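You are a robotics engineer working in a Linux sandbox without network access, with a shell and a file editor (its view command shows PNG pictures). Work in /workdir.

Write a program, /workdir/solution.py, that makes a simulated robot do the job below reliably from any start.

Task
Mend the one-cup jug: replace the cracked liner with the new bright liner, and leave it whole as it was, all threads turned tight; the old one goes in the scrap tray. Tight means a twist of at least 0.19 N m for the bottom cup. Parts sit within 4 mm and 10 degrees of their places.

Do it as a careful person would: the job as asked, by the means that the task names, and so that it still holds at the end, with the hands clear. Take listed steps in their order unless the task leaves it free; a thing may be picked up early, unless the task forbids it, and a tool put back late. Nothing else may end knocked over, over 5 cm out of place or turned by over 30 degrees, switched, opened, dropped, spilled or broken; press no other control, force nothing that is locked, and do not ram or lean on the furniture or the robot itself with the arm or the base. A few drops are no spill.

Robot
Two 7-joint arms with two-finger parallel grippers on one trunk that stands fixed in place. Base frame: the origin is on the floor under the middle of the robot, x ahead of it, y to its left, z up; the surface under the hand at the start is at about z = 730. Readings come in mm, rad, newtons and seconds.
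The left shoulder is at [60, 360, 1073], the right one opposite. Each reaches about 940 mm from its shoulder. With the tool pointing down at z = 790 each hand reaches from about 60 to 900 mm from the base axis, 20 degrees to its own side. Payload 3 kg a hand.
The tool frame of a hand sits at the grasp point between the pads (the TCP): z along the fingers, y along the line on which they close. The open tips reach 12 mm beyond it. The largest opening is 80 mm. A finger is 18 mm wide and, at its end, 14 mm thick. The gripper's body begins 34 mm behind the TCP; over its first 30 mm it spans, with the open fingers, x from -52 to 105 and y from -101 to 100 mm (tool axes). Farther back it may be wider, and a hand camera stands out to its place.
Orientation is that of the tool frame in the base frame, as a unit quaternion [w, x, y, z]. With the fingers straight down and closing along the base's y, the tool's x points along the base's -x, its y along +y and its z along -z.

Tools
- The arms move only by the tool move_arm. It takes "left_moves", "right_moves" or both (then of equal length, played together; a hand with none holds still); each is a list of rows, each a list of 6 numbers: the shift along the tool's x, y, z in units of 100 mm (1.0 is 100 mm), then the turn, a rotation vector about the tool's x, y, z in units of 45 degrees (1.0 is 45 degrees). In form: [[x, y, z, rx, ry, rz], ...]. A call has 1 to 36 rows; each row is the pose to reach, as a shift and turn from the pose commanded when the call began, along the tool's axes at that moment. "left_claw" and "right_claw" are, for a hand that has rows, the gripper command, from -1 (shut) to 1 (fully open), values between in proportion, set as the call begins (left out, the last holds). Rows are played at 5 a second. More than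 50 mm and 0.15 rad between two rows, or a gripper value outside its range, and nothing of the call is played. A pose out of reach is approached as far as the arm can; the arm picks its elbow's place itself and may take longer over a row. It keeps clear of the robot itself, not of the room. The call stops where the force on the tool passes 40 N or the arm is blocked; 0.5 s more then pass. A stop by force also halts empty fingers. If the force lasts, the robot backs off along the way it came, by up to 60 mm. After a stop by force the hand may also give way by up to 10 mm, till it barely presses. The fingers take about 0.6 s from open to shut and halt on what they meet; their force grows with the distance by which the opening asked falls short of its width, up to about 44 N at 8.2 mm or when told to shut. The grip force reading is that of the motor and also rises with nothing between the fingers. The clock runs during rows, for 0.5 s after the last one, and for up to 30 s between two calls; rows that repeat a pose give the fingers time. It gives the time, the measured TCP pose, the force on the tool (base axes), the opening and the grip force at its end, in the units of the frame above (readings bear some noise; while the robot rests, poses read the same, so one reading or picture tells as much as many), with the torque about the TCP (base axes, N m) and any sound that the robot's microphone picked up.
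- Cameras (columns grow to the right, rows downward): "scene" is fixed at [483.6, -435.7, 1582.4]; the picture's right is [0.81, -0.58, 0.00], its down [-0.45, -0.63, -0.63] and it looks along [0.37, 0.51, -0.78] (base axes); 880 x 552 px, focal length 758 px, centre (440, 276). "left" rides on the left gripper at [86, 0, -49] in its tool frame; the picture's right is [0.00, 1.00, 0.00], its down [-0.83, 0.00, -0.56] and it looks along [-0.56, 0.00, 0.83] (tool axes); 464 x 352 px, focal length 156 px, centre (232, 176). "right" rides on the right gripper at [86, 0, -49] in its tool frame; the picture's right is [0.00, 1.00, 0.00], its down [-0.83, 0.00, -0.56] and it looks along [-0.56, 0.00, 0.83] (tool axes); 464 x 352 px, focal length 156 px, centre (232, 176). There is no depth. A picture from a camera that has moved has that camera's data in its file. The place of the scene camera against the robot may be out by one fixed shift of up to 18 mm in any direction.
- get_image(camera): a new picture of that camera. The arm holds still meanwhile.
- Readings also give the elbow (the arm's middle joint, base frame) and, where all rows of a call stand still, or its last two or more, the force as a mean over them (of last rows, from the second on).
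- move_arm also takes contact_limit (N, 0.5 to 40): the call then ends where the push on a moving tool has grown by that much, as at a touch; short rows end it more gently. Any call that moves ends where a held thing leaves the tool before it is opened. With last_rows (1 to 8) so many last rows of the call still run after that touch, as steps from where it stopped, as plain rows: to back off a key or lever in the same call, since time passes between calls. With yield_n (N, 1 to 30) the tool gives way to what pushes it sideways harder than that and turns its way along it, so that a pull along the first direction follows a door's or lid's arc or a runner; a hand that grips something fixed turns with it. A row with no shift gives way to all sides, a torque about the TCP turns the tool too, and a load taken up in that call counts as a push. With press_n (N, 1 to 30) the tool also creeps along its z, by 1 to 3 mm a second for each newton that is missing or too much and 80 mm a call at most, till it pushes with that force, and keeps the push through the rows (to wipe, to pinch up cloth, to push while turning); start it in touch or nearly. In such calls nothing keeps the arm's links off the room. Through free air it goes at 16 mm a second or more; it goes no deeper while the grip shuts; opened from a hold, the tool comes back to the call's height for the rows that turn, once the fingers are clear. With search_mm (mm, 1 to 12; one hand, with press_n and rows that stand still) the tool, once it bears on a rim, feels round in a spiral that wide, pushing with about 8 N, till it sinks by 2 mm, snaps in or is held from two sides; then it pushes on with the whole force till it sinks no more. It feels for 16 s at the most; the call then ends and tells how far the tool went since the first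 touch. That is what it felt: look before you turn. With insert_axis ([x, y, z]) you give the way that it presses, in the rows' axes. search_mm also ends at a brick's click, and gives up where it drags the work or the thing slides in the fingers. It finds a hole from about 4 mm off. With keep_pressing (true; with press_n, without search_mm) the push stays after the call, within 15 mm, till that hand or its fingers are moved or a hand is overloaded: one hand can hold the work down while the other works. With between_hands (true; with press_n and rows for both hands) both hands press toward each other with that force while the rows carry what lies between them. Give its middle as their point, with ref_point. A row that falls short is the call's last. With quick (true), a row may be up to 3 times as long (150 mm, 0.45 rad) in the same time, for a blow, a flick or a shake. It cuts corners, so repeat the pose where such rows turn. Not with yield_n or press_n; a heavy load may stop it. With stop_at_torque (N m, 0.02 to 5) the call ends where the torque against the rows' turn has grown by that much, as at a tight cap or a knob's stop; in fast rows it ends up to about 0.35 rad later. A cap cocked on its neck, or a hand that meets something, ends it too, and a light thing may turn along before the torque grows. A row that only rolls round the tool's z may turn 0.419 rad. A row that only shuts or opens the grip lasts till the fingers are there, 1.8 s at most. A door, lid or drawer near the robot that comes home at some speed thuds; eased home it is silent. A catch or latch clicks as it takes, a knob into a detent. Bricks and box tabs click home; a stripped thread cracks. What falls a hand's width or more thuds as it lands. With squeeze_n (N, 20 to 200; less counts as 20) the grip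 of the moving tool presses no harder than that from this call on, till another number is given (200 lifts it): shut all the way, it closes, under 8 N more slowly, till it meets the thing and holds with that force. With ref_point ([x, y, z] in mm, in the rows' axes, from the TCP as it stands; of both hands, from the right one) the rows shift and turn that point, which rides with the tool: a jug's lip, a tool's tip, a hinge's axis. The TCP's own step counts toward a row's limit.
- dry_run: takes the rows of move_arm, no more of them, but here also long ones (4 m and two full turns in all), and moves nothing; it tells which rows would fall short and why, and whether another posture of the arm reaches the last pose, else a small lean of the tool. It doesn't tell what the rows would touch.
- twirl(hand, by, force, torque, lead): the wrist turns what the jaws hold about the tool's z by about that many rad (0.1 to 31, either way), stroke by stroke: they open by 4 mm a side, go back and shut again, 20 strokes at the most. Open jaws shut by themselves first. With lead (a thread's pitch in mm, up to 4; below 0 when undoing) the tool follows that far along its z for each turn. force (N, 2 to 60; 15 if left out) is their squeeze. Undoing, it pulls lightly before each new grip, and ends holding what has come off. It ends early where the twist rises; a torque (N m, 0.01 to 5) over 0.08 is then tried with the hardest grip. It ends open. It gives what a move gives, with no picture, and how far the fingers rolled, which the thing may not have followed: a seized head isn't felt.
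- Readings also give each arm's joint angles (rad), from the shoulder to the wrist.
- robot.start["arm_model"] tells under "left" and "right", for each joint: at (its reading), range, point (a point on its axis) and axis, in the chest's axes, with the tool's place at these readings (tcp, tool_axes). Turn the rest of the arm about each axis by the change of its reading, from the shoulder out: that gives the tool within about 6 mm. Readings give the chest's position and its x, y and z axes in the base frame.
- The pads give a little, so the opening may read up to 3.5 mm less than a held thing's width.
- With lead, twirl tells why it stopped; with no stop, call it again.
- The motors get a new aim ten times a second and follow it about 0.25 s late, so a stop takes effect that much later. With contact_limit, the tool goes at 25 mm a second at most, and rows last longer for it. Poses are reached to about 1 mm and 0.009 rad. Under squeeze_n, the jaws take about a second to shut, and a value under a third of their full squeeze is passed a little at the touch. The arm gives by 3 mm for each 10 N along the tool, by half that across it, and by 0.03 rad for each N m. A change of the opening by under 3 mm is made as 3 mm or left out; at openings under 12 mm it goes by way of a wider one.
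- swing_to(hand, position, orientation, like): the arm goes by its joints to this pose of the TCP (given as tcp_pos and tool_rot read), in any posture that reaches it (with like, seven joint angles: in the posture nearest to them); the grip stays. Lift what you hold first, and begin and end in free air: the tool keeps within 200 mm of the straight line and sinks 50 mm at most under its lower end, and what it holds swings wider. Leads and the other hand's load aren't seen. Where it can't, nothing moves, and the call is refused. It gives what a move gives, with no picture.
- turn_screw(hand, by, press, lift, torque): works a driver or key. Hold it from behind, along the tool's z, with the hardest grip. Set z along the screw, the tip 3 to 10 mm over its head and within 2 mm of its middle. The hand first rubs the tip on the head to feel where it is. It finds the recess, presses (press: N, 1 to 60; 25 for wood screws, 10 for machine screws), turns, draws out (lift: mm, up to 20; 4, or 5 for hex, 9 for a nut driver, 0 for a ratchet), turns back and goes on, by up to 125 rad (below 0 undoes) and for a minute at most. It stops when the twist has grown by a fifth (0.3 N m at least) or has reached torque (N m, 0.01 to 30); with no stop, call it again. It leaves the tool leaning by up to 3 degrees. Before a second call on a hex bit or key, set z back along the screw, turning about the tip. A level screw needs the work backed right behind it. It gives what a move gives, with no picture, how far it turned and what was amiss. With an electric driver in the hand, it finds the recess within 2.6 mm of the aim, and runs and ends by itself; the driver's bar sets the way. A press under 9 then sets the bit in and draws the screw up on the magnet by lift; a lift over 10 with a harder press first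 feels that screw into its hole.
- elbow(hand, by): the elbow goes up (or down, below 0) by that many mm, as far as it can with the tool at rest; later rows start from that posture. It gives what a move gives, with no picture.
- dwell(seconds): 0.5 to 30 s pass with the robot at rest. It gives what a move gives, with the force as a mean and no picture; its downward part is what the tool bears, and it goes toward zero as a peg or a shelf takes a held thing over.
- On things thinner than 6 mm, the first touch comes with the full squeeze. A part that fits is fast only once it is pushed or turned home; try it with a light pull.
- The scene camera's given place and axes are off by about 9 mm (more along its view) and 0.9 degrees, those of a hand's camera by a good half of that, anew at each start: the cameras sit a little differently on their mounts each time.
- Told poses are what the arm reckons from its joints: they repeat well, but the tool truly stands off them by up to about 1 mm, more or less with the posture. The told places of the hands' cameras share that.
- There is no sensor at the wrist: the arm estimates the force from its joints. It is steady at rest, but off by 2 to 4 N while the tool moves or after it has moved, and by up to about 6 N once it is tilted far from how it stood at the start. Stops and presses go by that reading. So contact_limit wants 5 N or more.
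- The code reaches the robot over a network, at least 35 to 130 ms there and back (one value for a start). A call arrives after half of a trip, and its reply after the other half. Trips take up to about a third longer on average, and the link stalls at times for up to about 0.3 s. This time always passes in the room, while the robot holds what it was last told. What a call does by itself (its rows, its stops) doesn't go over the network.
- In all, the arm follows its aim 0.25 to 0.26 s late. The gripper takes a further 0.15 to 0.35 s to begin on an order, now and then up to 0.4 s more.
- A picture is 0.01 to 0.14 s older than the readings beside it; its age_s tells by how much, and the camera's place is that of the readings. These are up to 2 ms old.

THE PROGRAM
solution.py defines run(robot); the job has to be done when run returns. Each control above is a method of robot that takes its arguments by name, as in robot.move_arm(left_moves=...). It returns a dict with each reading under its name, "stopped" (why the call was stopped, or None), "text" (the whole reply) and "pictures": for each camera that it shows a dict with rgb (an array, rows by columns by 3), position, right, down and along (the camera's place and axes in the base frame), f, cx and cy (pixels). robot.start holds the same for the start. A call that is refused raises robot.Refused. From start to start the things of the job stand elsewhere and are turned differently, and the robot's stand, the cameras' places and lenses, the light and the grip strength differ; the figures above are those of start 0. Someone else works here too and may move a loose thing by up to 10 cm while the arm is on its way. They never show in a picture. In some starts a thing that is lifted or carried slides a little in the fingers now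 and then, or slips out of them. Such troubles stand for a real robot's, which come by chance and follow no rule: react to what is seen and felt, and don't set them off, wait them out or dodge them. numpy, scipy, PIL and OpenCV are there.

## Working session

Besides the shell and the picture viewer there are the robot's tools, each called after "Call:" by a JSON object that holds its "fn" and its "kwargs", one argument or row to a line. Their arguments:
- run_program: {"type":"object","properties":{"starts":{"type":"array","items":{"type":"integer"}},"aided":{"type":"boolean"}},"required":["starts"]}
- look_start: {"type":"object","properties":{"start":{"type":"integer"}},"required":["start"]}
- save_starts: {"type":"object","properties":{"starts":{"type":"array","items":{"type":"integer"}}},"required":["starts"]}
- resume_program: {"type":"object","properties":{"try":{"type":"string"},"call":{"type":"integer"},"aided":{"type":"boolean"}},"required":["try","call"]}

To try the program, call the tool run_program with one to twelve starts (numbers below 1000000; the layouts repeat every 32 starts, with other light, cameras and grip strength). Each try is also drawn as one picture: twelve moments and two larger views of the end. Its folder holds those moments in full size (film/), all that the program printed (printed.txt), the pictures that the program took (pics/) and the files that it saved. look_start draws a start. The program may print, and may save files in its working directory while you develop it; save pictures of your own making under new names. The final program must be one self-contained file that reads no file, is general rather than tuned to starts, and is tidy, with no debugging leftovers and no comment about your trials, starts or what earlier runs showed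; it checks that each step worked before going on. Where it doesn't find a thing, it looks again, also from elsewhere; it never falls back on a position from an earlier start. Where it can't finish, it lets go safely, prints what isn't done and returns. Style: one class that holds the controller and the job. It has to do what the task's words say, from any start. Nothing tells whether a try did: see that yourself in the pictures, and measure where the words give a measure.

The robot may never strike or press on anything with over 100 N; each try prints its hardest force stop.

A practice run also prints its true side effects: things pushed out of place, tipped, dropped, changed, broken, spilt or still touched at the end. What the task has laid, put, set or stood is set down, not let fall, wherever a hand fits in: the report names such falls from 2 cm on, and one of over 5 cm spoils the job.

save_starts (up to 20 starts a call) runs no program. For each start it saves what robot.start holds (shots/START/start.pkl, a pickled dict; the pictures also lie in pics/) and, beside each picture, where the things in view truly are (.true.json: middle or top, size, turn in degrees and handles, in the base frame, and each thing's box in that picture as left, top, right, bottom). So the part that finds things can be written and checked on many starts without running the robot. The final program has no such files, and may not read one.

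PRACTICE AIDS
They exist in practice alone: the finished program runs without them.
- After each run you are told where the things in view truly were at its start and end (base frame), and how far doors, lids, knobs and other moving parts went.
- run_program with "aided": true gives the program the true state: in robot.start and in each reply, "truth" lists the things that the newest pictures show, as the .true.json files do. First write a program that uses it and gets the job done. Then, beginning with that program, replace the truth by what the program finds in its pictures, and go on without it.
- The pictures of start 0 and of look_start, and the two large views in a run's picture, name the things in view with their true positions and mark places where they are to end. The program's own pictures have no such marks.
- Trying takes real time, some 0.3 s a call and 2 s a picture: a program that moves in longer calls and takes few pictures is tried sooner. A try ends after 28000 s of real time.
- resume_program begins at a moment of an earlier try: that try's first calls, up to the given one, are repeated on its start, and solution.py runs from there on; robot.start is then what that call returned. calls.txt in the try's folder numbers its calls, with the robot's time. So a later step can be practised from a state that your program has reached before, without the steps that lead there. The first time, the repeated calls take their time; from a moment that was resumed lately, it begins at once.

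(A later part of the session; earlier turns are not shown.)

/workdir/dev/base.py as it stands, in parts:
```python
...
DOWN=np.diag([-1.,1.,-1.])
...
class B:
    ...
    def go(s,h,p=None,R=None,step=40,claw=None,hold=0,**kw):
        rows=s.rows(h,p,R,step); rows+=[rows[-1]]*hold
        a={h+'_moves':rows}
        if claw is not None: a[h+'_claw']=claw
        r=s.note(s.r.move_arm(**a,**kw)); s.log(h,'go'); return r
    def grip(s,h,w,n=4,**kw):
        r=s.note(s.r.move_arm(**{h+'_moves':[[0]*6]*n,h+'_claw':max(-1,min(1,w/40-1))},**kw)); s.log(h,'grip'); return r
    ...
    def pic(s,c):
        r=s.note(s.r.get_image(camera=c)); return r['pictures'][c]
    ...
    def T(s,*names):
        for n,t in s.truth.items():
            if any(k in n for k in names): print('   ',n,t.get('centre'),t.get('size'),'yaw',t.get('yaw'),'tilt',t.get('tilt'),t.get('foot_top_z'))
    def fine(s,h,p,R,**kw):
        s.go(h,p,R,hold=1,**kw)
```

Call:
{"fn": "resume_program", "kwargs": {
  "try": "runs/010_start1",
  "call": 64,
  "aided": true
}}

```text
start 1: the program ran to its end; ended at 235 s after 63 calls; force stops 0; side effects: none; picture: runs/014_start1/film.png
truly, at the start (base frame, mm): one-cup jug middle [708.0, 10.0, 802.0], turned -90.0 degrees; bright liner middle [672.0, 218.0, 799.0], turned -151.0 degrees; bottom cup middle [708.0, 30.0, 885.0], turned -90.0 degrees; scrap top [738.0, -228.0, 734.0], turned -108.0 degrees; scrap tray middle [738.0, -228.0, 747.0], turned -108.0 degrees
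truly, at the end (base frame, mm): one-cup jug middle [716.0, 12.0, 802.0], turned -62.0 degrees; bright liner middle [672.0, 218.0, 799.0], turned -151.0 degrees; centring ring middle [707.0, 30.0, 868.0], turned -67.0 degrees; bottom cup middle [431.0, 382.0, 764.0], turned 89.0 degrees; cracked liner middle [707.0, 30.0, 823.0], turned -62.0 degrees; scrap top [738.0, -228.0, 734.0], turned -108.0 degrees; leaflet middle [966.0, -21.0, 973.0], turned -88.0 degrees; scrap tray middle [738.0, -228.0, 747.0], turned -108.0 degrees
== light 57.0 4 [707.0, 30.0, 868.0] 0
took left t 176.3 [706.7, 29.9, 874.0] [0.0, -0.001, 1.0, 0.0] F [-0.3, 0.8, 0.6] T [0.1, 0.01, 0.04] w 57.4 g 2.8 stop None []
15 1.6 57.4 3.0 -1.5 [706.0, 30.0, 882.0] [58.0, 58.0, 11.0] 6.9 0 
45 1.4 57.0 0.4 -2.0 [707.0, 30.0, 893.0] [58.0, 58.0, 11.0] 14.2 0 stopped in row 5 (left hand): the held thing left the tool; 
45 1.7 57.0 0.1 -1.5 [706.0, 31.0, 868.0] [58.0, 58.0, 11.0] 51.5 0 
== light 56.3 4 [706.0, 31.0, 868.0] 0
took left t 189.3 [706.1, 31.2, 874.4] [-0.001, 0.004, 1.0, 0.0] F [-1.0, 0.4, -0.8] T [0.13, -0.07, -0.05] w 57.3 g 5.9 stop None []
15 1.5 57.3 6.2 -1.7 [706.0, 30.0, 883.0] [58.0, 58.0, 11.0] 6.5 0 
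45 1.4 56.2 0.9 -1.5 [706.0, 31.0, 896.0] [58.0, 58.0, 11.0] 9.6 0 stopped in row 5 (left hand): the held thing left the tool; 
45 1.6 56.2 0.2 0.0 [706.0, 30.0, 904.0] [58.0, 58.0, 11.0] 15.7 0 
70 2.4 55.8 0.0 -0.9 [706.0, 30.0, 868.0] [58.0, 58.0, 11.0] 76.2 0 
== light 56.3 15 [706.0, 30.0, 868.0] 0
took left t 204.1 [705.5, 30.0, 874.1] [0.0, -0.001, 1.0, 0.0] F [-0.6, 0.2, -1.1] T [-0.1, -0.06, -0.11] w 57.3 g 5.7 stop None []
15 1.6 57.3 5.7 -1.3 [707.0, 30.0, 883.0] [58.0, 58.0, 11.0] 6.6 0 
45 1.1 56.0 0.0 -0.6 [706.0, 30.0, 905.0] [58.0, 58.0, 11.0] 14.0 0 stopped in row 3 (left hand): the held thing left the tool; 
45 1.0 55.8 0.0 0.0 [707.0, 30.0, 868.0] [58.0, 58.0, 11.0] 51.7 0 
== light 55.5 8 [707.0, 30.0, 868.0] 0
took left t 215.9 [707.3, 30.0, 874.9] [-0.001, -0.001, 1.0, 0.004] F [-1.3, 0.1, 0.5] T [-0.04, -0.11, -0.11] w 56.8 g 12.0 stop None []
15 1.6 56.8 12.0 -0.5 [707.0, 30.0, 882.0] [58.0, 58.0, 11.0] 7.3 0 
45 1.2 54.2 0.3 -1.5 [706.0, 30.0, 901.0] [58.0, 58.0, 11.0] 13.5 0 stopped in row 4 (left hand): the held thing left the tool; 
45 1.0 54.1 0.0 -1.1 [707.0, 30.0, 868.0] [58.0, 58.0, 11.0] 51.4 0 
== light 54 8 [707.0, 30.0, 868.0] 0
took left t 228.0 [706.8, 30.4, 875.2] [-0.001, -0.002, 1.0, 0.0] F [-1.4, -0.4, -0.4] T [0.16, -0.11, -0.1] w 56.6 g 20.6 stop None []
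15 1.5 56.6 20.9 -0.7 [707.0, 30.0, 882.0] [58.0, 58.0, 11.0] 7.5 0 
45 1.3 51.8 0.1 -1.0 [707.0, 30.0, 898.0] [58.0, 58.0, 11.0] 15.6 0 stopped in row 4 (left hand): the held thing left the tool; 
45 1.0 54.9 0.1 -0.2 [707.0, 30.0, 868.0] [58.0, 58.0, 11.0] 51.5 0 
    centring ring [707.0, 30.0, 868.0] [58.0, 58.0, 11.0] yaw -67.0 tilt 0 [862.0, 873.0]
```

```bash
cd /workdir; cut -c1-160 runs/014_start1/printed.txt | head -24
```

```text
== light 57.0 4 [707.0, 30.0, 868.0] 0
took left t 176.3 [706.7, 29.9, 874.0] [0.0, -0.001, 1.0, 0.0] F [-0.3, 0.8, 0.6] T [0.1, 0.01, 0.04] w 57.4 g 2.8 stop None []
15 1.6 57.4 3.0 -1.5 [706.0, 30.0, 882.0] [58.0, 58.0, 11.0] 6.9 0 
45 1.4 57.0 0.4 -2.0 [707.0, 30.0, 893.0] [58.0, 58.0, 11.0] 14.2 0 stopped in row 5 (left hand): the held thing left the tool; 
45 1.7 57.0 0.1 -1.5 [706.0, 31.0, 868.0] [58.0, 58.0, 11.0] 51.5 0 
== light 56.3 4 [706.0, 31.0, 868.0] 0
took left t 189.3 [706.1, 31.2, 874.4] [-0.001, 0.004, 1.0, 0.0] F [-1.0, 0.4, -0.8] T [0.13, -0.07, -0.05] w 57.3 g 5.9 stop None []
15 1.5 57.3 6.2 -1.7 [706.0, 30.0, 883.0] [58.0, 58.0, 11.0] 6.5 0 
45 1.4 56.2 0.9 -1.5 [706.0, 31.0, 896.0] [58.0, 58.0, 11.0] 9.6 0 stopped in row 5 (left hand): the held thing left the tool; 
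45 1.6 56.2 0.2 0.0 [706.0, 30.0, 904.0] [58.0, 58.0, 11.0] 15.7 0 
70 2.4 55.8 0.0 -0.9 [706.0, 30.0, 868.0] [58.0, 58.0, 11.0] 76.2 0 
== light 56.3 15 [706.0, 30.0, 868.0] 0
took left t 204.1 [705.5, 30.0, 874.1] [0.0, -0.001, 1.0, 0.0] F [-0.6, 0.2, -1.1] T [-0.1, -0.06, -0.11] w 57.3 g 5.7 stop None []
15 1.6 57.3 5.7 -1.3 [707.0, 30.0, 883.0] [58.0, 58.0, 11.0] 6.6 0 
45 1.1 56.0 0.0 -0.6 [706.0, 30.0, 905.0] [58.0, 58.0, 11.0] 14.0 0 stopped in row 3 (left hand): the held thing left the tool; 
45 1.0 55.8 0.0 0.0 [707.0, 30.0, 868.0] [58.0, 58.0, 11.0] 51.7 0 
== light 55.5 8 [707.0, 30.0, 868.0] 0
took left t 215.9 [707.3, 30.0, 874.9] [-0.001, -0.001, 1.0, 0.004] F [-1.3, 0.1, 0.5] T [-0.04, -0.11, -0.11] w 56.8 g 12.0 stop None []
15 1.6 56.8 12.0 -0.5 [707.0, 30.0, 882.0] [58.0, 58.0, 11.0] 7.3 0 
45 1.2 54.2 0.3 -1.5 [706.0, 30.0, 901.0] [58.0, 58.0, 11.0] 13.5 0 stopped in row 4 (left hand): the held thing left the tool; 
45 1.0 54.1 0.0 -1.1 [707.0, 30.0, 868.0] [58.0, 58.0, 11.0] 51.4 0 
== light 54 8 [707.0, 30.0, 868.0] 0
took left t 228.0 [706.8, 30.4, 875.2] [-0.001, -0.002, 1.0, 0.0] F [-1.4, -0.4, -0.4] T [0.16, -0.11, -0.1] w 56.6 g 20.6 stop None []
15 1.5 56.6 20.9 -0.7 [707.0, 30.0, 882.0] [58.0, 58.0, 11.0] 7.5 0 
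```

```bash
cd /workdir; cat > dev/e8.py <<'E'
def run(robot):
    b=B(robot); h='left'
    log=b.log; b.log=lambda *a:None
    def st(tag,name,t0):
        r=b.s; b.pic(h); t=b.truth[name]
        print(tag,round(r['t']-t0,1),r['left_tcp_pos'],r['left_width'],r['left_grip_force'],r['left_ft_force'],t['centre'],round(r['left_tcp_pos'][2]-t['centre'][2],1),t['tilt'],(r['stopped'] or '')[:60]); return t
    def A(z,sq,top=30):
        b.pic(h); c=np.array(b.truth['cracked liner']['centre'][:2]); print('== A',z,sq)
        b.go(h,[*c,915],DOWN,claw=0.5); b.fine(h,[*c,z],DOWN,step=5,contact_limit=8); b.fine(h,[*c,z],DOWN); b.grip(h,0,n=3,squeeze_n=sq); st('took','cracked liner',0)
        for dz in (10,top,top,2):
            t0=b.s['t']; b.go(h,[*c,z+dz],DOWN,step=6,hold=1); st(dz,'cracked liner',t0); b.T('centring')
            if b.s['left_width']<30: break
        b.grip(h,60,n=3)
    def Bp(w,pre,up,sq):
        b.pic(h); t=b.truth['centring ring']; print('== B',w,pre,up,sq,t['centre'],t['tilt'])
        if t['tilt']>3 or t['centre'][2]<860: return True
        c=np.array(t['centre'][:2]); z=874.3
        b.go(h,[*c,915],DOWN,claw=0.9); b.fine(h,[*c,z],DOWN,step=5,contact_limit=8); b.grip(h,w,n=5,squeeze_n=200)
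        b.go(h,[*c,z+pre],DOWN,step=4); st('pre','centring ring',0)
        t0=b.s['t'];b.go(h,[*c,z+pre+up],DOWN,step=45,claw=-1,hold=3,squeeze_n=sq); st('up','centring ring',t0)
        t0=b.s['t'];b.go(h,[*c,z+70],DOWN,step=10,hold=3); t=st('up','centring ring',t0)
        if t['centre'][2]>900: return True
        b.grip(h,78,n=5)
    A(885.3,30); A(887,30); A(889,30); A(885.3,200,top=135)
    Bp(56.3,20,25,200) or Bp(57,20,15,200) or Bp(56.3,20,10,20)
E
cat dev/base.py dev/e8.py > solution.py
```

```text
(no output)
```

Call:
{"fn": "resume_program", "kwargs": {
  "try": "runs/010_start1",
  "call": 64,
  "aided": true
}}

```text
start 1: the program ran to its end; ended at 270 s after 93 calls; force stops 0; side effects: none; picture: runs/015_start1/film.png
truly, at the start (base frame, mm): one-cup jug middle [708.0, 10.0, 802.0], turned -90.0 degrees; bright liner middle [672.0, 218.0, 799.0], turned -151.0 degrees; bottom cup middle [708.0, 30.0, 885.0], turned -90.0 degrees; scrap top [738.0, -228.0, 734.0], turned -108.0 degrees; scrap tray middle [738.0, -228.0, 747.0], turned -108.0 degrees
truly, at the end (base frame, mm): one-cup jug middle [716.0, 12.0, 802.0], turned -63.0 degrees; bright liner middle [672.0, 218.0, 799.0], turned -151.0 degrees; centring ring middle [705.0, 31.0, 868.0], turned -67.0 degrees; bottom cup middle [431.0, 382.0, 764.0], turned 89.0 degrees; cracked liner middle [705.0, 30.0, 823.0], turned -64.0 degrees; scrap top [738.0, -228.0, 734.0], turned -108.0 degrees; leaflet middle [966.0, -21.0, 973.0], turned -88.0 degrees; scrap tray middle [738.0, -228.0, 747.0], turned -108.0 degrees
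98.3] 42.1 25.2 [-1.2, 0.7, -1.3] [707.0, 29.0, 832.0] 66.3 1 
    centring ring [706.0, 29.0, 868.0] [58.0, 58.0, 11.0] yaw -63.0 tilt 0 [862.0, 873.0]
30 1.6 [707.3, 29.3, 919.5] 42.1 24.8 [-1.4, -0.7, -2.1] [708.0, 29.0, 853.0] 66.5 1 
    centring ring [707.0, 29.0, 868.0] [58.0, 58.0, 11.0] yaw -63.0 tilt 0 [862.0, 873.0]
30 1.0 [706.8, 29.3, 919.0] 42.1 24.8 [-1.2, -0.5, -1.7] [707.0, 29.0, 853.0] 66.0 1 
    centring ring [707.0, 29.0, 868.0] [58.0, 58.0, 11.0] yaw -63.0 tilt 0 [862.0, 873.0]
2 1.9 [707.0, 29.8, 891.2] 42.1 25.5 [-1.5, 1.3, -0.3] [706.0, 30.0, 825.0] 66.2 1 
    centring ring [706.0, 29.0, 868.0] [58.0, 58.0, 11.0] yaw -63.0 tilt 0 [862.0, 873.0]
== A 885.3 200
took 217.1 [707.2, 30.7, 885.5] 44.5 41.9 [-0.5, 0.3, -0.7] [707.0, 30.0, 823.0] 62.5 0 
10 1.3 [707.1, 30.9, 895.5] 44.5 41.7 [-1.5, 0.3, -0.8] [707.0, 31.0, 833.0] 62.5 0 
    centring ring [707.0, 30.0, 868.0] [58.0, 58.0, 11.0] yaw -63.0 tilt 0 [862.0, 873.0]
135 5.0 [706.9, 30.5, 1019.9] 44.5 41.9 [-2.1, 0.0, -1.7] [707.0, 30.0, 957.0] 62.9 0 
    centring ring [707.0, 30.0, 868.0] [58.0, 58.0, 11.0] yaw -63.0 tilt 0 [862.0, 873.0]
135 1.0 [707.4, 31.8, 1020.8] 44.5 41.5 [-2.0, -0.5, -1.3] [707.0, 31.0, 958.0] 62.8 0 
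    centring ring [707.0, 30.0, 868.0] [58.0, 58.0, 11.0] yaw -63.0 tilt 0 [862.0, 873.0]
2 5.5 [706.4, 31.0, 886.9] 44.5 41.8 [-1.6, -0.7, -1.8] [706.0, 30.0, 824.0] 62.9 0 
    centring ring [706.0, 30.0, 868.0] [58.0, 58.0, 11.0] yaw -63.0 tilt 0 [862.0, 873.0]
== B 56.3 20 25 200 [706.0, 31.0, 868.0] 0
pre 239.1 [706.5, 31.2, 894.0] 57.3 4.6 [-2.1, 0.4, 0.0] [706.0, 31.0, 887.0] 7.0 1 
up 1.4 [705.8, 31.1, 919.4] 16.2 0.0 [-0.3, 0.4, -0.9] [703.0, 29.0, 878.0] 41.4 15 stopped in row 4 (left hand): the held thing left the tool; 
up 1.9 [706.0, 31.5, 944.4] 0.0 31.7 [0.6, -0.9, -1.7] [706.0, 31.0, 868.0] 76.4 0 
== B 57 20 15 200 [706.0, 31.0, 868.0] 0
pre 251.9 [706.3, 31.0, 894.4] 57.4 0.8 [-0.4, 0.8, -0.7] [706.0, 31.0, 888.0] 6.4 1 
up 1.4 [705.5, 31.5, 909.3] 0.0 32.1 [-0.8, -0.1, -0.6] [705.0, 31.0, 878.0] 31.3 4 
up 2.0 [706.4, 30.9, 944.7] 0.0 32.5 [0.1, 1.2, -0.2] [705.0, 30.0, 868.0] 76.7 0 
== B 56.3 20 10 20 [705.0, 30.0, 868.0] 0
pre 264.6 [705.0, 30.0, 894.4] 56.3 40.2 [0.4, -0.1, -1.3] [705.0, 30.0, 887.0] 7.4 0 
up 2.2 [704.9, 30.2, 904.4] 56.0 23.0 [-0.2, -0.2, 0.4] [705.0, 30.0, 892.0] 12.4 0 
up 0.8 [705.0, 30.3, 921.5] 46.7 0.0 [-0.4, -0.3, -0.8] [704.0, 29.0, 877.0] 44.5 12 stopped in row 2 (left hand): the held thing left the tool;
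```

```bash
cd /workdir; cut -c1-160 runs/015_start1/printed.txt | head -24
```

```text
== A 885.3 30
took 177.4 [706.8, 29.7, 885.5] 44.6 26.9 [0.1, 0.3, 0.3] [707.0, 29.0, 823.0] 62.5 0 
10 1.2 [706.8, 29.9, 894.9] 44.6 27.2 [-1.6, 0.5, -1.5] [707.0, 29.0, 833.0] 61.9 0 
    centring ring [707.0, 29.0, 868.0] [58.0, 58.0, 11.0] yaw -64.0 tilt 0 [862.0, 873.0]
30 1.6 [707.3, 29.8, 915.9] 44.6 27.6 [-0.5, 1.2, -2.7] [707.0, 29.0, 854.0] 61.9 1 
    centring ring [707.0, 29.0, 868.0] [58.0, 58.0, 11.0] yaw -64.0 tilt 0 [862.0, 873.0]
30 1.1 [707.1, 30.5, 915.1] 44.6 27.6 [-1.2, 0.3, -1.8] [708.0, 30.0, 853.0] 62.1 0 
    centring ring [707.0, 29.0, 868.0] [58.0, 58.0, 11.0] yaw -64.0 tilt 0 [862.0, 873.0]
2 1.8 [706.3, 30.0, 887.1] 44.6 27.1 [-1.4, 0.2, -0.2] [707.0, 29.0, 825.0] 62.1 0 
    centring ring [707.0, 29.0, 868.0] [58.0, 58.0, 11.0] yaw -64.0 tilt 0 [862.0, 873.0]
== A 887 30
took 190.8 [707.2, 28.7, 887.3] 43.5 24.8 [-0.6, -0.8, -0.7] [707.0, 29.0, 823.0] 64.3 0 
10 1.2 [707.0, 29.1, 896.3] 43.5 24.7 [-1.2, 0.4, -2.6] [707.0, 29.0, 832.0] 64.3 0 
    centring ring [707.0, 29.0, 868.0] [58.0, 58.0, 11.0] yaw -63.0 tilt 0 [862.0, 873.0]
30 1.7 [706.7, 29.1, 917.2] 43.5 24.6 [-2.2, 1.5, -0.3] [706.0, 29.0, 853.0] 64.2 0 
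    centring ring [707.0, 29.0, 868.0] [58.0, 58.0, 11.0] yaw -63.0 tilt 0 [862.0, 873.0]
30 1.0 [707.0, 29.3, 916.8] 43.5 24.2 [-1.6, 0.0, -0.9] [706.0, 29.0, 853.0] 63.8 1 
    centring ring [707.0, 29.0, 868.0] [58.0, 58.0, 11.0] yaw -63.0 tilt 0 [862.0, 873.0]
2 1.9 [707.3, 28.4, 889.6] 43.5 24.6 [-1.5, 1.0, -0.6] [707.0, 28.0, 825.0] 64.6 0 
    centring ring [707.0, 29.0, 868.0] [58.0, 58.0, 11.0] yaw -63.0 tilt 0 [862.0, 873.0]
== A 889 30
took 204.4 [707.0, 29.1, 889.3] 42.1 25.8 [-1.2, 0.2, -0.1] [706.0, 29.0, 823.0] 66.3 0 
10 1.3 [706.7, 28.5, 898.3] 42.1 25.2 [-1.2, 0.7, -1.3] [707.0, 29.0, 832.0] 66.3 1 
    centring ring [706.0, 29.0, 868.0] [58.0, 58.0, 11.0] yaw -63.0 tilt 0 [862.0, 873.0]
```

```bash
cd /workdir; ls; cat dev/base.py; cat dev/e8.py; ls runs
```

```text
dev
pics
runs
shots
solution.py
start0
import numpy as np, cv2, pickle, os
from scipy.spatial.transform import Rotation as Rot
np.set_printoptions(precision=2,suppress=True,linewidth=200)
DOWN=np.diag([-1.,1.,-1.])
def rz(a): return Rot.from_euler('z',a,degrees=True).as_matrix()
def ry(a): return Rot.from_euler('y',a,degrees=True).as_matrix()
def rx(a): return Rot.from_euler('x',a,degrees=True).as_matrix()
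class B:
    def __init__(s,robot):
        s.r=robot; s.s=robot.start; s.truth={}; s.note(robot.start); s.n=0
    def note(s,r):
        if 'left_tcp_pos' in r: s.s=r
        for t in r.get('truth',[]) or []: s.truth[t['name']]=t
        return r
    def pose(s,h):
        q=s.s[h+'_tool_rot']
        return np.array(s.s[h+'_tcp_pos'],float),Rot.from_quat([*q[1:],q[0]]).as_matrix()
    def rows(s,h,p,R,step=40,ang=0.13):
        p0,R0=s.pose(h)
        if p is None: p=p0
        if R is None: R=R0
        d=R0.T@(np.array(p,float)-p0); w=Rot.from_matrix(R0.T@R).as_rotvec()
        n=int(max(1,np.ceil(np.linalg.norm(d)/step),np.ceil(np.linalg.norm(w)/ang)))
        n=min(n,36)
        return [list(map(float,[*(d*k/n/100),*(w*k/n/(np.pi/4))])) for k in range(1,n+1)]
    def go(s,h,p=None,R=None,step=40,claw=None,hold=0,**kw):
        rows=s.rows(h,p,R,step); rows+=[rows[-1]]*hold
        a={h+'_moves':rows}
        if claw is not None: a[h+'_claw']=claw
        r=s.note(s.r.move_arm(**a,**kw)); s.log(h,'go'); return r
    def grip(s,h,w,n=4,**kw):
        r=s.note(s.r.move_arm(**{h+'_moves':[[0]*6]*n,h+'_claw':max(-1,min(1,w/40-1))},**kw)); s.log(h,'grip'); return r
    def log(s,h,tag):
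        r=s.s
        print(tag,h,'t',r['t'],r[h+'_tcp_pos'],r[h+'_tool_rot'],'F',r[h+'_ft_force'],'T',r[h+'_torque'],'w',r[h+'_width'],'g',r[h+'_grip_force'],'stop',r['stopped'],s.extra(r))
    def extra(s,r):
        return [l for l in r['text'].split('\n') if not l.startswith(('left','right','chest','t:'))]
    def pic(s,c):
        r=s.note(s.r.get_image(camera=c)); return r['pictures'][c]
    def showtruth(s):
        for t in s.truth.values(): print('   ',{k:v for k,v in t.items() if k!='box'})
    def T(s,*names):
        for n,t in s.truth.items():
            if any(k in n for k in names): print('   ',n,t.get('centre'),t.get('size'),'yaw',t.get('yaw'),'tilt',t.get('tilt'),t.get('foot_top_z'))
    def fine(s,h,p,R,**kw):
        s.go(h,p,R,hold=1,**kw)
def run(robot):
    b=B(robot); h='left'
    log=b.log; b.log=lambda *a:None
    def st(tag,name,t0):
        r=b.s; b.pic(h); t=b.truth[name]
        print(tag,round(r['t']-t0,1),r['left_tcp_pos'],r['left_width'],r['left_grip_force'],r['left_ft_force'],t['centre'],round(r['left_tcp_pos'][2]-t['centre'][2],1),t['tilt'],(r['stopped'] or '')[:60]); return t
    def A(z,sq,top=30):
        b.pic(h); c=np.array(b.truth['cracked liner']['centre'][:2]); print('== A',z,sq)
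        b.go(h,[*c,915],DOWN,claw=0.5); b.fine(h,[*c,z],DOWN,step=5,contact_limit=8); b.fine(h,[*c,z],DOWN); b.grip(h,0,n=3,squeeze_n=sq); st('took','cracked liner',0)
        for dz in (10,top,top,2):
            t0=b.s['t']; b.go(h,[*c,z+dz],DOWN,step=6,hold=1); st(dz,'cracked liner',t0); b.T('centring')
            if b.s['left_width']<30: break
        b.grip(h,60,n=3)
    def Bp(w,pre,up,sq):
        b.pic(h); t=b.truth['centring ring']; print('== B',w,pre,up,sq,t['centre'],t['tilt'])
        if t['tilt']>3 or t['centre'][2]<860: return True
        c=np.array(t['centre'][:2]); z=874.3
        b.go(h,[*c,915],DOWN,claw=0.9); b.fine(h,[*c,z],DOWN,step=5,contact_limit=8); b.grip(h,w,n=5,squeeze_n=200)
        b.go(h,[*c,z+pre],DOWN,step=4); st('pre','centring ring',0)
        t0=b.s['t'];b.go(h,[*c,z+pre+up],DOWN,step=45,claw=-1,hold=3,squeeze_n=sq); st('up','centring ring',t0)
        t0=b.s['t'];b.go(h,[*c,z+70],DOWN,step=10,hold=3); t=st('up','centring ring',t0)
        if t['centre'][2]>900: return True
        b.grip(h,78,n=5)
    A(885.3,30); A(887,30); A(889,30); A(885.3,200,top=135)
    Bp(56.3,20,25,200) or Bp(57,20,15,200) or Bp(56.3,20,10,20)
003_start0
004_start0
005_start0
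006_start0
007_start0
008_start0
009_start0
009_start1
009_start3
009_start4
009_start5
009_start6
010_start1
011_start1
012_start0
013_start1
013_start10
013_start3
013_start5
013_start8
014_start1
015_start1
```

```bash
cd /workdir; cat dev/e10.py; cat dev/mont.py; cat shots/1/pics/000_left.true.json | head -c 5000
```

```text
def run(robot):
    b=B(robot); h='left'
    log=b.log; b.log=lambda *a:None
    J=np.array(b.truth['bottom cup']['centre'][:2])
    b.go('right',[450,-330,1100],DOWN)
    def put(xy,z,w):
        b.go(h,[*b.pose(h)[0][:2],1020],DOWN);b.go(h,[*xy,1020],DOWN); b.go(h,[*xy,z+12],DOWN); b.go(h,[*xy,z-6],DOWN,step=2,contact_limit=6); b.grip(h,w); b.go(h,[*xy,1000],DOWN)
    def take(z,w,name,path):
        b.go(h,[*J,1000],DOWN); b.pic(h); t=b.truth[name]
        if t['tilt']>3 or t['centre'][2]<800: print('bad',t); raise SystemExit
        c=np.array(t['centre'][:2])
        b.fine(h,[*c,z+30],DOWN,claw=w/40-1); b.fine(h,[*c,z],DOWN,step=5,contact_limit=8); b.grip(h,0,n=1,squeeze_n=25)
        out=[]
        for dx,dz in path:
            t0=b.s['t']; r=b.go(h,[c[0]+dx,c[1],z+dz],DOWN,step=8,hold=1); b.pic(h); t=b.truth[name]
            out.append((dx,dz,round(r['t']-t0,1),r['left_width'],t['centre'][2]))
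            if r['stopped']: break
        print(name,'LOST' if r['stopped'] else 'ok',out)
        if r['stopped']: b.grip(h,w,n=5)
        return not r['stopped']
    b.go(h,[*J,1000],DOWN); b.fine(h,[*J,917.5],DOWN); b.grip(h,0,n=1,squeeze_n=30)
    for k in range(3):
        r=b.note(robot.twirl(hand=h,by=-25,force=30,lead=-3))
        if r['stopped']: break
    p,R=b.pose(h); r=b.go(h,p+[0,0,75],R,step=8); print(r['stopped'])
    put([400,420],797,70)
    try:
        if take(898,56,'pressure pad',[(0,15),(0,30),(0,60)]): put([400,250],744,56)
        if take(897,30,'tip cap',[(0,15),(0,30),(0,60)]): put([400,180],743,30)
        for path in ([(0,22),(-15,22),(-15,30),(-15,40),(-15,60)],[(0,15),(0,30),(0,60)],[(0,15),(0,30),(0,60)],[(0,15),(0,30),(0,60)]):
            if take(875,76,'centring ring',path): put([400,100],743,76); break
        else: return
        for k in range(3):
            if take(875,70,'cracked liner',[(0,15),(0,30),(0,60),(0,140)]): break
    except SystemExit: pass
import sys
from PIL import Image,ImageDraw
# usage: mont.py out scale cols [crop=x0,y0,x1,y1] files...
out,sc,cols=sys.argv[1],float(sys.argv[2]),int(sys.argv[3]); fs=sys.argv[4:]
crop=None; ims=[]
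for f in fs:
    if f.startswith('crop='):
        crop=tuple(map(int,f[5:].split(','))) if f[5:] else None; continue
    im=Image.open(f).convert('RGB')
    if crop: im=im.crop(crop)
    im=im.resize((int(im.width*sc),int(im.height*sc)),Image.LANCZOS)
    ImageDraw.Draw(im).text((2,2),'/'.join(f.split('/')[-3:]).replace('pics/',''),fill=(255,255,0)); ims.append(im)
w=max(i.width for i in ims);h=max(i.height for i in ims)
W=Image.new('RGB',(w*cols,h*((len(ims)+cols-1)//cols)))
for k,i in enumerate(ims): W.paste(i,(w*(k%cols),h*(k//cols)))
W.save(out)
{"time_s": 0.0, "things": [{"name": "one-cup jug", "centre": [708.0, 10.0, 802.0], "size": [107.0, 66.0, 120.0], "yaw": -90.0, "tilt": 0, "foot_top_z": [742.0, 862.0], "box": [140, 160, 181, 189]}, {"name": "bright liner", "centre": [672.0, 218.0, 799.0], "size": [47.0, 47.0, 138.0], "yaw": -151.0, "tilt": 0, "foot_top_z": [730.0, 868.0], "box": [227, 150, 245, 185]}, {"name": "bottom cup", "centre": [708.0, 30.0, 885.0], "size": [66.0, 66.0, 68.0], "yaw": -90.0, "tilt": 0, "foot_top_z": [850.0, 919.0], "box": [141, 177, 177, 214]}, {"name": "scrap", "top": [738.0, -228.0, 734.0], "size": [184.0, 104.0], "yaw": -108.0}, {"name": "scrap tray", "centre": [738.0, -228.0, 747.0], "size": [190.0, 110.0, 35.0], "yaw": -108.0, "tilt": 0, "foot_top_z": [730.0, 765.0], "box": [56, 150, 132, 196]}]}
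```

View /workdir/start0/pics/000_scene.png

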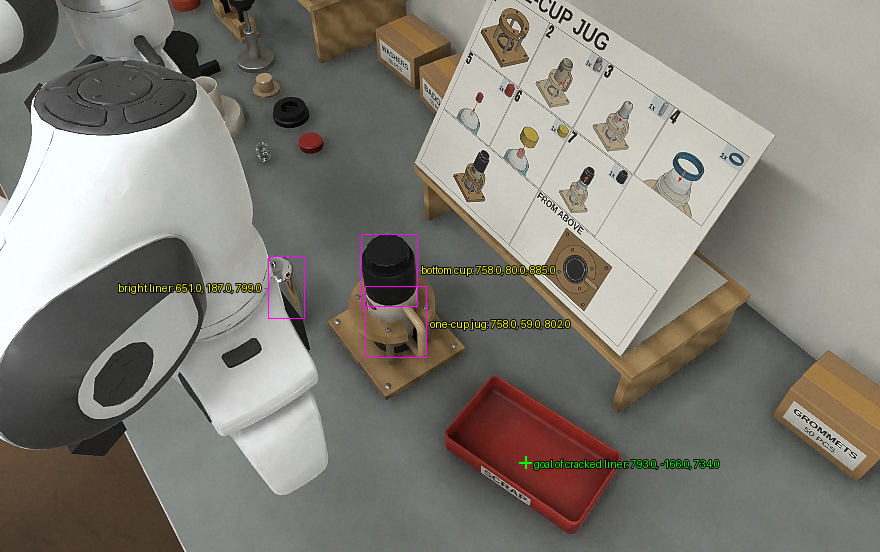

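View /workdir/runs/015_start1/film.png

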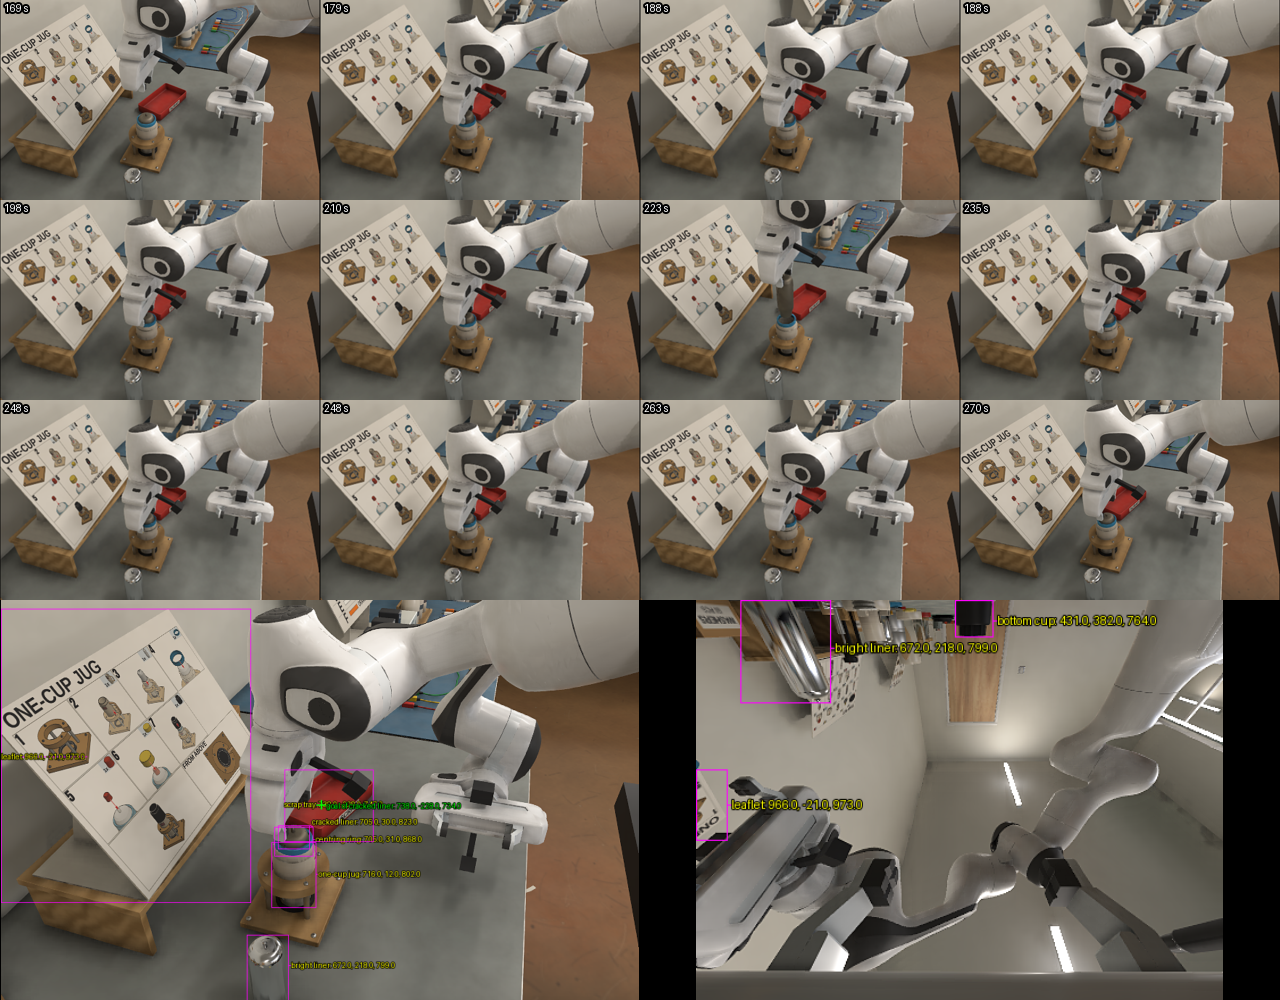

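```bash
cd /workdir; cat > dev/lay.py <<'E'
import json,glob,numpy as np
for s in range(32):
    T={}
    for f in glob.glob(f'shots/{s}/pics/*.true.json'):
        for t in json.load(open(f))['things']: T[t['name']]=t
    J=np.array(T['bottom cup']['centre'][:2]);L=np.array(T['bright liner']['centre'][:2]);Y=np.array(T['scrap tray']['centre'][:2])
    ls=np.array([60,360]);rs=np.array([60,-360])
    print(s,J,'L',L,L-J,int(np.linalg.norm(L-ls)),int(np.linalg.norm(L-rs)),'tray',Y,T['scrap tray']['yaw'],int(np.linalg.norm(Y-ls)),int(np.linalg.norm(Y-rs)),'Jr',int(np.linalg.norm(J-rs)))
print(T.keys())
E
python dev/lay.py
```

```text
Traceback (most recent call last):
  File "/workdir/dev/lay.py", line 6, in <module>
    J=np.array(T['bottom cup']['centre'][:2]);L=np.array(T['bright liner']['centre'][:2]);Y=np.array(T['scrap tray']['centre'][:2])
                                                                                                     ~^^^^^^^^^^^^^^
KeyError: 'scrap tray'
```

```bash
cd /workdir; cat > dev/lay.py <<'E'
import json,glob,numpy as np
for s in range(32):
    T={}
    for f in glob.glob(f'shots/{s}/pics/*.true.json'):
        for t in json.load(open(f))['things']: T[t['name']]=t
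    g=lambda n: np.array(T[n]['centre'][:2]) if n in T else np.array([np.nan]*2)
    J=g('bottom cup');L=g('bright liner');Y=g('scrap tray')
    ls=np.array([60,360]);rs=np.array([60,-360]);n=lambda v:np.round(np.linalg.norm(v))
    print(s,J,'L',L,L-J,n(L-ls),n(L-rs),'tray',Y,T.get('scrap tray',{}).get('yaw'),n(Y-ls),n(Y-rs),'Jr',n(J-rs),'leaf',g('leaflet')-J)
print(T.keys())
E
python dev/lay.py; python - <<'E'
import pickle
s=pickle.load(open('/workdir/shots/1/start.pkl','rb'))
print(s.keys()); import pprint; pprint.pprint(s['arm_model'],width=200,compact=True)
print(s['text'])
E
```

```text
0 [758.  80.] L [651. 187.] [-107.  107.] 616.0 805.0 tray [nan nan] None nan nan Jr 825.0 leaf [nan nan]
1 [708.  30.] L [672. 218.] [-36. 188.] 628.0 842.0 tray [ 738. -228.] -108.0 897.0 691.0 Jr 756.0 leaf [nan nan]
2 [758.  80.] L [659.  64.] [-99. -16.] 668.0 734.0 tray [ 683. -136.] -125.0 796.0 662.0 Jr 825.0 leaf [nan nan]
3 [758.  80.] L [582. 145.] [-176.   65.] 565.0 726.0 tray [ 826. -202.] -71.0 950.0 782.0 Jr 825.0 leaf [nan nan]
4 [758. 130.] L [692. 276.] [-66. 146.] 638.0 897.0 tray [ 701. -105.] -104.0 792.0 690.0 Jr 853.0 leaf [nan nan]
5 [708.  30.] L [728. 177.] [ 20. 147.] 693.0 857.0 tray [ 793. -203.] -84.0 924.0 750.0 Jr 756.0 leaf [nan nan]
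6 [758. 180.] L [751. 320.] [ -7. 140.] 692.0 969.0 tray [780. -55.] -115.0 831.0 782.0 Jr 882.0 leaf [nan nan]
7 [758.  30.] L [788. 198.] [ 30. 168.] 746.0 917.0 tray [nan nan] None nan nan Jr 800.0 leaf [251. -38.]
8 [708.  80.] L [722. 255.] [ 14. 175.] 670.0 904.0 tray [ 774. -150.] -76.0 877.0 744.0 Jr 783.0 leaf [nan nan]
9 [758.  80.] L [829. 299.] [ 71. 219.] 771.0 1013.0 tray [ 647. -170.] -121.0 791.0 617.0 Jr 825.0 leaf [nan nan]
10 [708. 130.] L [725. 274.] [ 17. 144.] 671.0 919.0 tray [ 664. -108.] -108.0 764.0 654.0 Jr 812.0 leaf [nan nan]
11 [708. 130.] L [665. 284.] [-43. 154.] 610.0 884.0 tray [715. -97.] -96.0 799.0 706.0 Jr 812.0 leaf [nan nan]
12 [758.  80.] L [861.  -8.] [103. -88.] 881.0 875.0 tray [ 620. -156.] -72.0 761.0 596.0 Jr 825.0 leaf [nan nan]
13 [808. 130.] L [769. 236.] [-39. 106.] 720.0 926.0 tray [ 742. -104.] -59.0 825.0 728.0 Jr 894.0 leaf [nan nan]
14 [758.  80.] L [841. 102.] [83. 22.] 823.0 907.0 tray [ 720. -194.] -74.0 862.0 681.0 Jr 825.0 leaf [nan nan]
15 [708. 130.] L [710. 287.] [  2. 157.] 654.0 917.0 tray [ 724. -101.] -122.0 808.0 713.0 Jr 812.0 leaf [nan nan]
16 [808. 130.] L [906. 242.] [ 98. 112.] 854.0 1038.0 tray [773. -67.] -87.0 831.0 771.0 Jr 894.0 leaf [nan nan]
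17 [808. 130.] L [803. 286.] [ -5. 156.] 747.0 985.0 tray [ 675. -114.] -101.0 776.0 662.0 Jr 894.0 leaf [nan nan]
18 [758.  30.] L [683. 279.] [-75. 249.] 628.0 892.0 tray [ 736. -201.] -64.0 878.0 694.0 Jr 800.0 leaf [nan nan]
19 [708.  30.] L [791.  33.] [83.  3.] 801.0 830.0 tray [ 585. -233.] -95.0 792.0 540.0 Jr 756.0 leaf [nan nan]
20 [758. 180.] L [746. 385.] [-12. 205.] 686.0 1013.0 tray [721. -20.] -100.0 762.0 743.0 Jr 882.0 leaf [nan nan]
21 [708.  30.] L [748. 255.] [ 40. 225.] 696.0 923.0 tray [ 597. -185.] -92.0 765.0 565.0 Jr 756.0 leaf [nan nan]
22 [708. 130.] L [743. 411.] [ 35. 281.] 685.0 1030.0 tray [691. -89.] -122.0 774.0 687.0 Jr 812.0 leaf [264. -50.]
23 [708.  30.] L [732. 171.] [ 24. 141.] 698.0 856.0 tray [ 662. -166.] -95.0 799.0 632.0 Jr 756.0 leaf [nan nan]
24 [708. -20.] L [770. 168.] [ 62. 188.] 736.0 885.0 tray [ 611. -282.] -70.0 846.0 556.0 Jr 732.0 leaf [266. -43.]
25 [708.  30.] L [812.  47.] [104.  17.] 815.0 855.0 tray [ 562. -104.] -76.0 684.0 564.0 Jr 756.0 leaf [267. -54.]
26 [708.  30.] L [778. 160.] [ 70. 130.] 745.0 887.0 tray [ 670. -175.] -79.0 811.0 637.0 Jr 756.0 leaf [254. -37.]
27 [708. 130.] L [657. 242.] [-51. 112.] 609.0 848.0 tray [nan nan] None nan nan Jr 812.0 leaf [nan nan]
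28 [758.  80.] L [855. 246.] [ 97. 166.] 803.0 1000.0 tray [nan nan] None nan nan Jr 825.0 leaf [nan nan]
29 [758.  80.] L [842. 221.] [ 84. 141.] 794.0 974.0 tray [nan nan] None nan nan Jr 825.0 leaf [nan nan]
30 [708. 130.] L [766. 282.] [ 58. 152.] 710.0 954.0 tray [nan nan] None nan nan Jr 812.0 leaf [nan nan]
31 [808. 130.] L [708.  73.] [-100.  -57.] 709.0 779.0 tray [ 814. -113.] -121.0 890.0 793.0 Jr 894.0 leaf [nan nan]
dict_keys(['one-cup jug', 'bright liner', 'bottom cup', 'scrap', 'scrap tray'])
dict_keys(['stopped', 'text', 't', 'left_tcp_pos', 'left_tool_rot', 'left_ft_force', 'left_torque', 'left_width', 'left_grip_force', 'left_joint angles', 'left_elbow', 'right_tcp_pos', 'right_tool_rot', 'right_ft_force', 'right_torque', 'right_width', 'right_grip_force', 'right_joint angles', 'right_elbow', 'chest position', 'chest axes', 'pictures', 'arm_model'])
{'left': {'at': [0.21555, -0.17366, 0.09529, 2.14885, 0.01745, 1.16448, 0.30386],
          'axis': [[0.0, 0.0, -1.0], [0.2139, 0.9769, 0.0], [0.1688, -0.037, -0.985], [0.3045, 0.9524, 0.0164], [-0.8774, 0.2737, 0.3941], [0.2979, 0.9546, 0.0004], [-0.0013, -0.0001, 1.0]],
          'point': [[60.0, 360.0, 0.0], [60.0, 360.0, 0.0], [6.7, 371.7, 311.2], [84.0, 346.7, 325.4], [451.5, 230.5, 249.9], [451.5, 230.5, 249.9], [535.6, 204.3, 143.0]],
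          'range': [[-2.86234, 2.86234], [-1.72788, 1.72788], [-2.86234, 2.86234], [0.10472, 3.03687], [-2.86234, 2.86234], [-0.57596, 3.12414], [-3.64774, 2.07694]],
          'slides': [False, False, False, False, False, False, False],
          'tcp': [535.8, 204.3, 43.0],
          'tool_axes': [[-1.0, -0.0013, -0.0013], [-0.0013, 1.0, 0.0001], [0.0013, 0.0001, -1.0]]},
 'right': {'at': [0.10158, -0.10786, 0.09704, 2.22582, 0.01204, 1.02276, 0.19164],
           'axis': [[0.0, 0.0, 1.0], [-0.1015, 0.9948, 0.0], [-0.1072, -0.0109, 0.9942], [-0.1968, 0.9804, -0.0104], [0.8382, 0.1627, -0.5206], [-0.1906, 0.9817, -0.0002], [0.0004, -0.0001, -1.0]],
           'point': [[60.0, -360.0, 0.0], [60.0, -360.0, 0.0], [26.1, -363.5, 314.2], [106.5, -347.2, 323.0], [470.4, -275.6, 193.5], [470.4, -275.6, 193.5], [556.8, -258.8, 86.6]],
           'range': [[-2.86234, 2.86234], [-1.72788, 1.72788], [-2.86234, 2.86234], [0.10472, 3.03687], [-2.86234, 2.86234], [-0.57596, 3.12414], [-3.64774, 2.07694]],
           'slides': [False, False, False, False, False, False, False],
           'tcp': [556.8, -258.8, -13.4],
           'tool_axes': [[-1.0, -0.0001, -0.0004], [-0.0001, 1.0, -0.0001], [0.0004, -0.0001, -1.0]]}}
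t: 0.0
left_tcp_pos: [535.8, 204.4, 1116.2]
left_tool_rot: [0.001, -0.001, 1.0, 0.0]
left_ft_force: [0.0, 0.0, 0.0]
left_torque: [0.0, 0.0, 0.0]
left_width: 80.0
left_grip_force: 0.1
left_joint angles: [0.216, -0.175, 0.096, 2.149, 0.017, 1.164, 0.304]
left_elbow: [84.0, 346.9, 1398.0]
right_tcp_pos: [556.8, -258.6, 1059.7]
right_tool_rot: [0.0, 0.0, 1.0, 0.0]
right_ft_force: [0.0, 0.0, 0.0]
right_torque: [0.0, 0.0, 0.0]
right_width: 80.0
right_grip_force: 0.0
right_joint angles: [0.101, -0.108, 0.098, 2.225, 0.012, 1.023, 0.192]
right_elbow: [107.0, -346.9, 1396.0]
chest position: [-0.0, -0.1, 1073.0]
chest axes: [[1.0, 0.0004, 0.0], [-0.0004, 1.0, 0.0], [0.0, 0.0, 1.0]]
```

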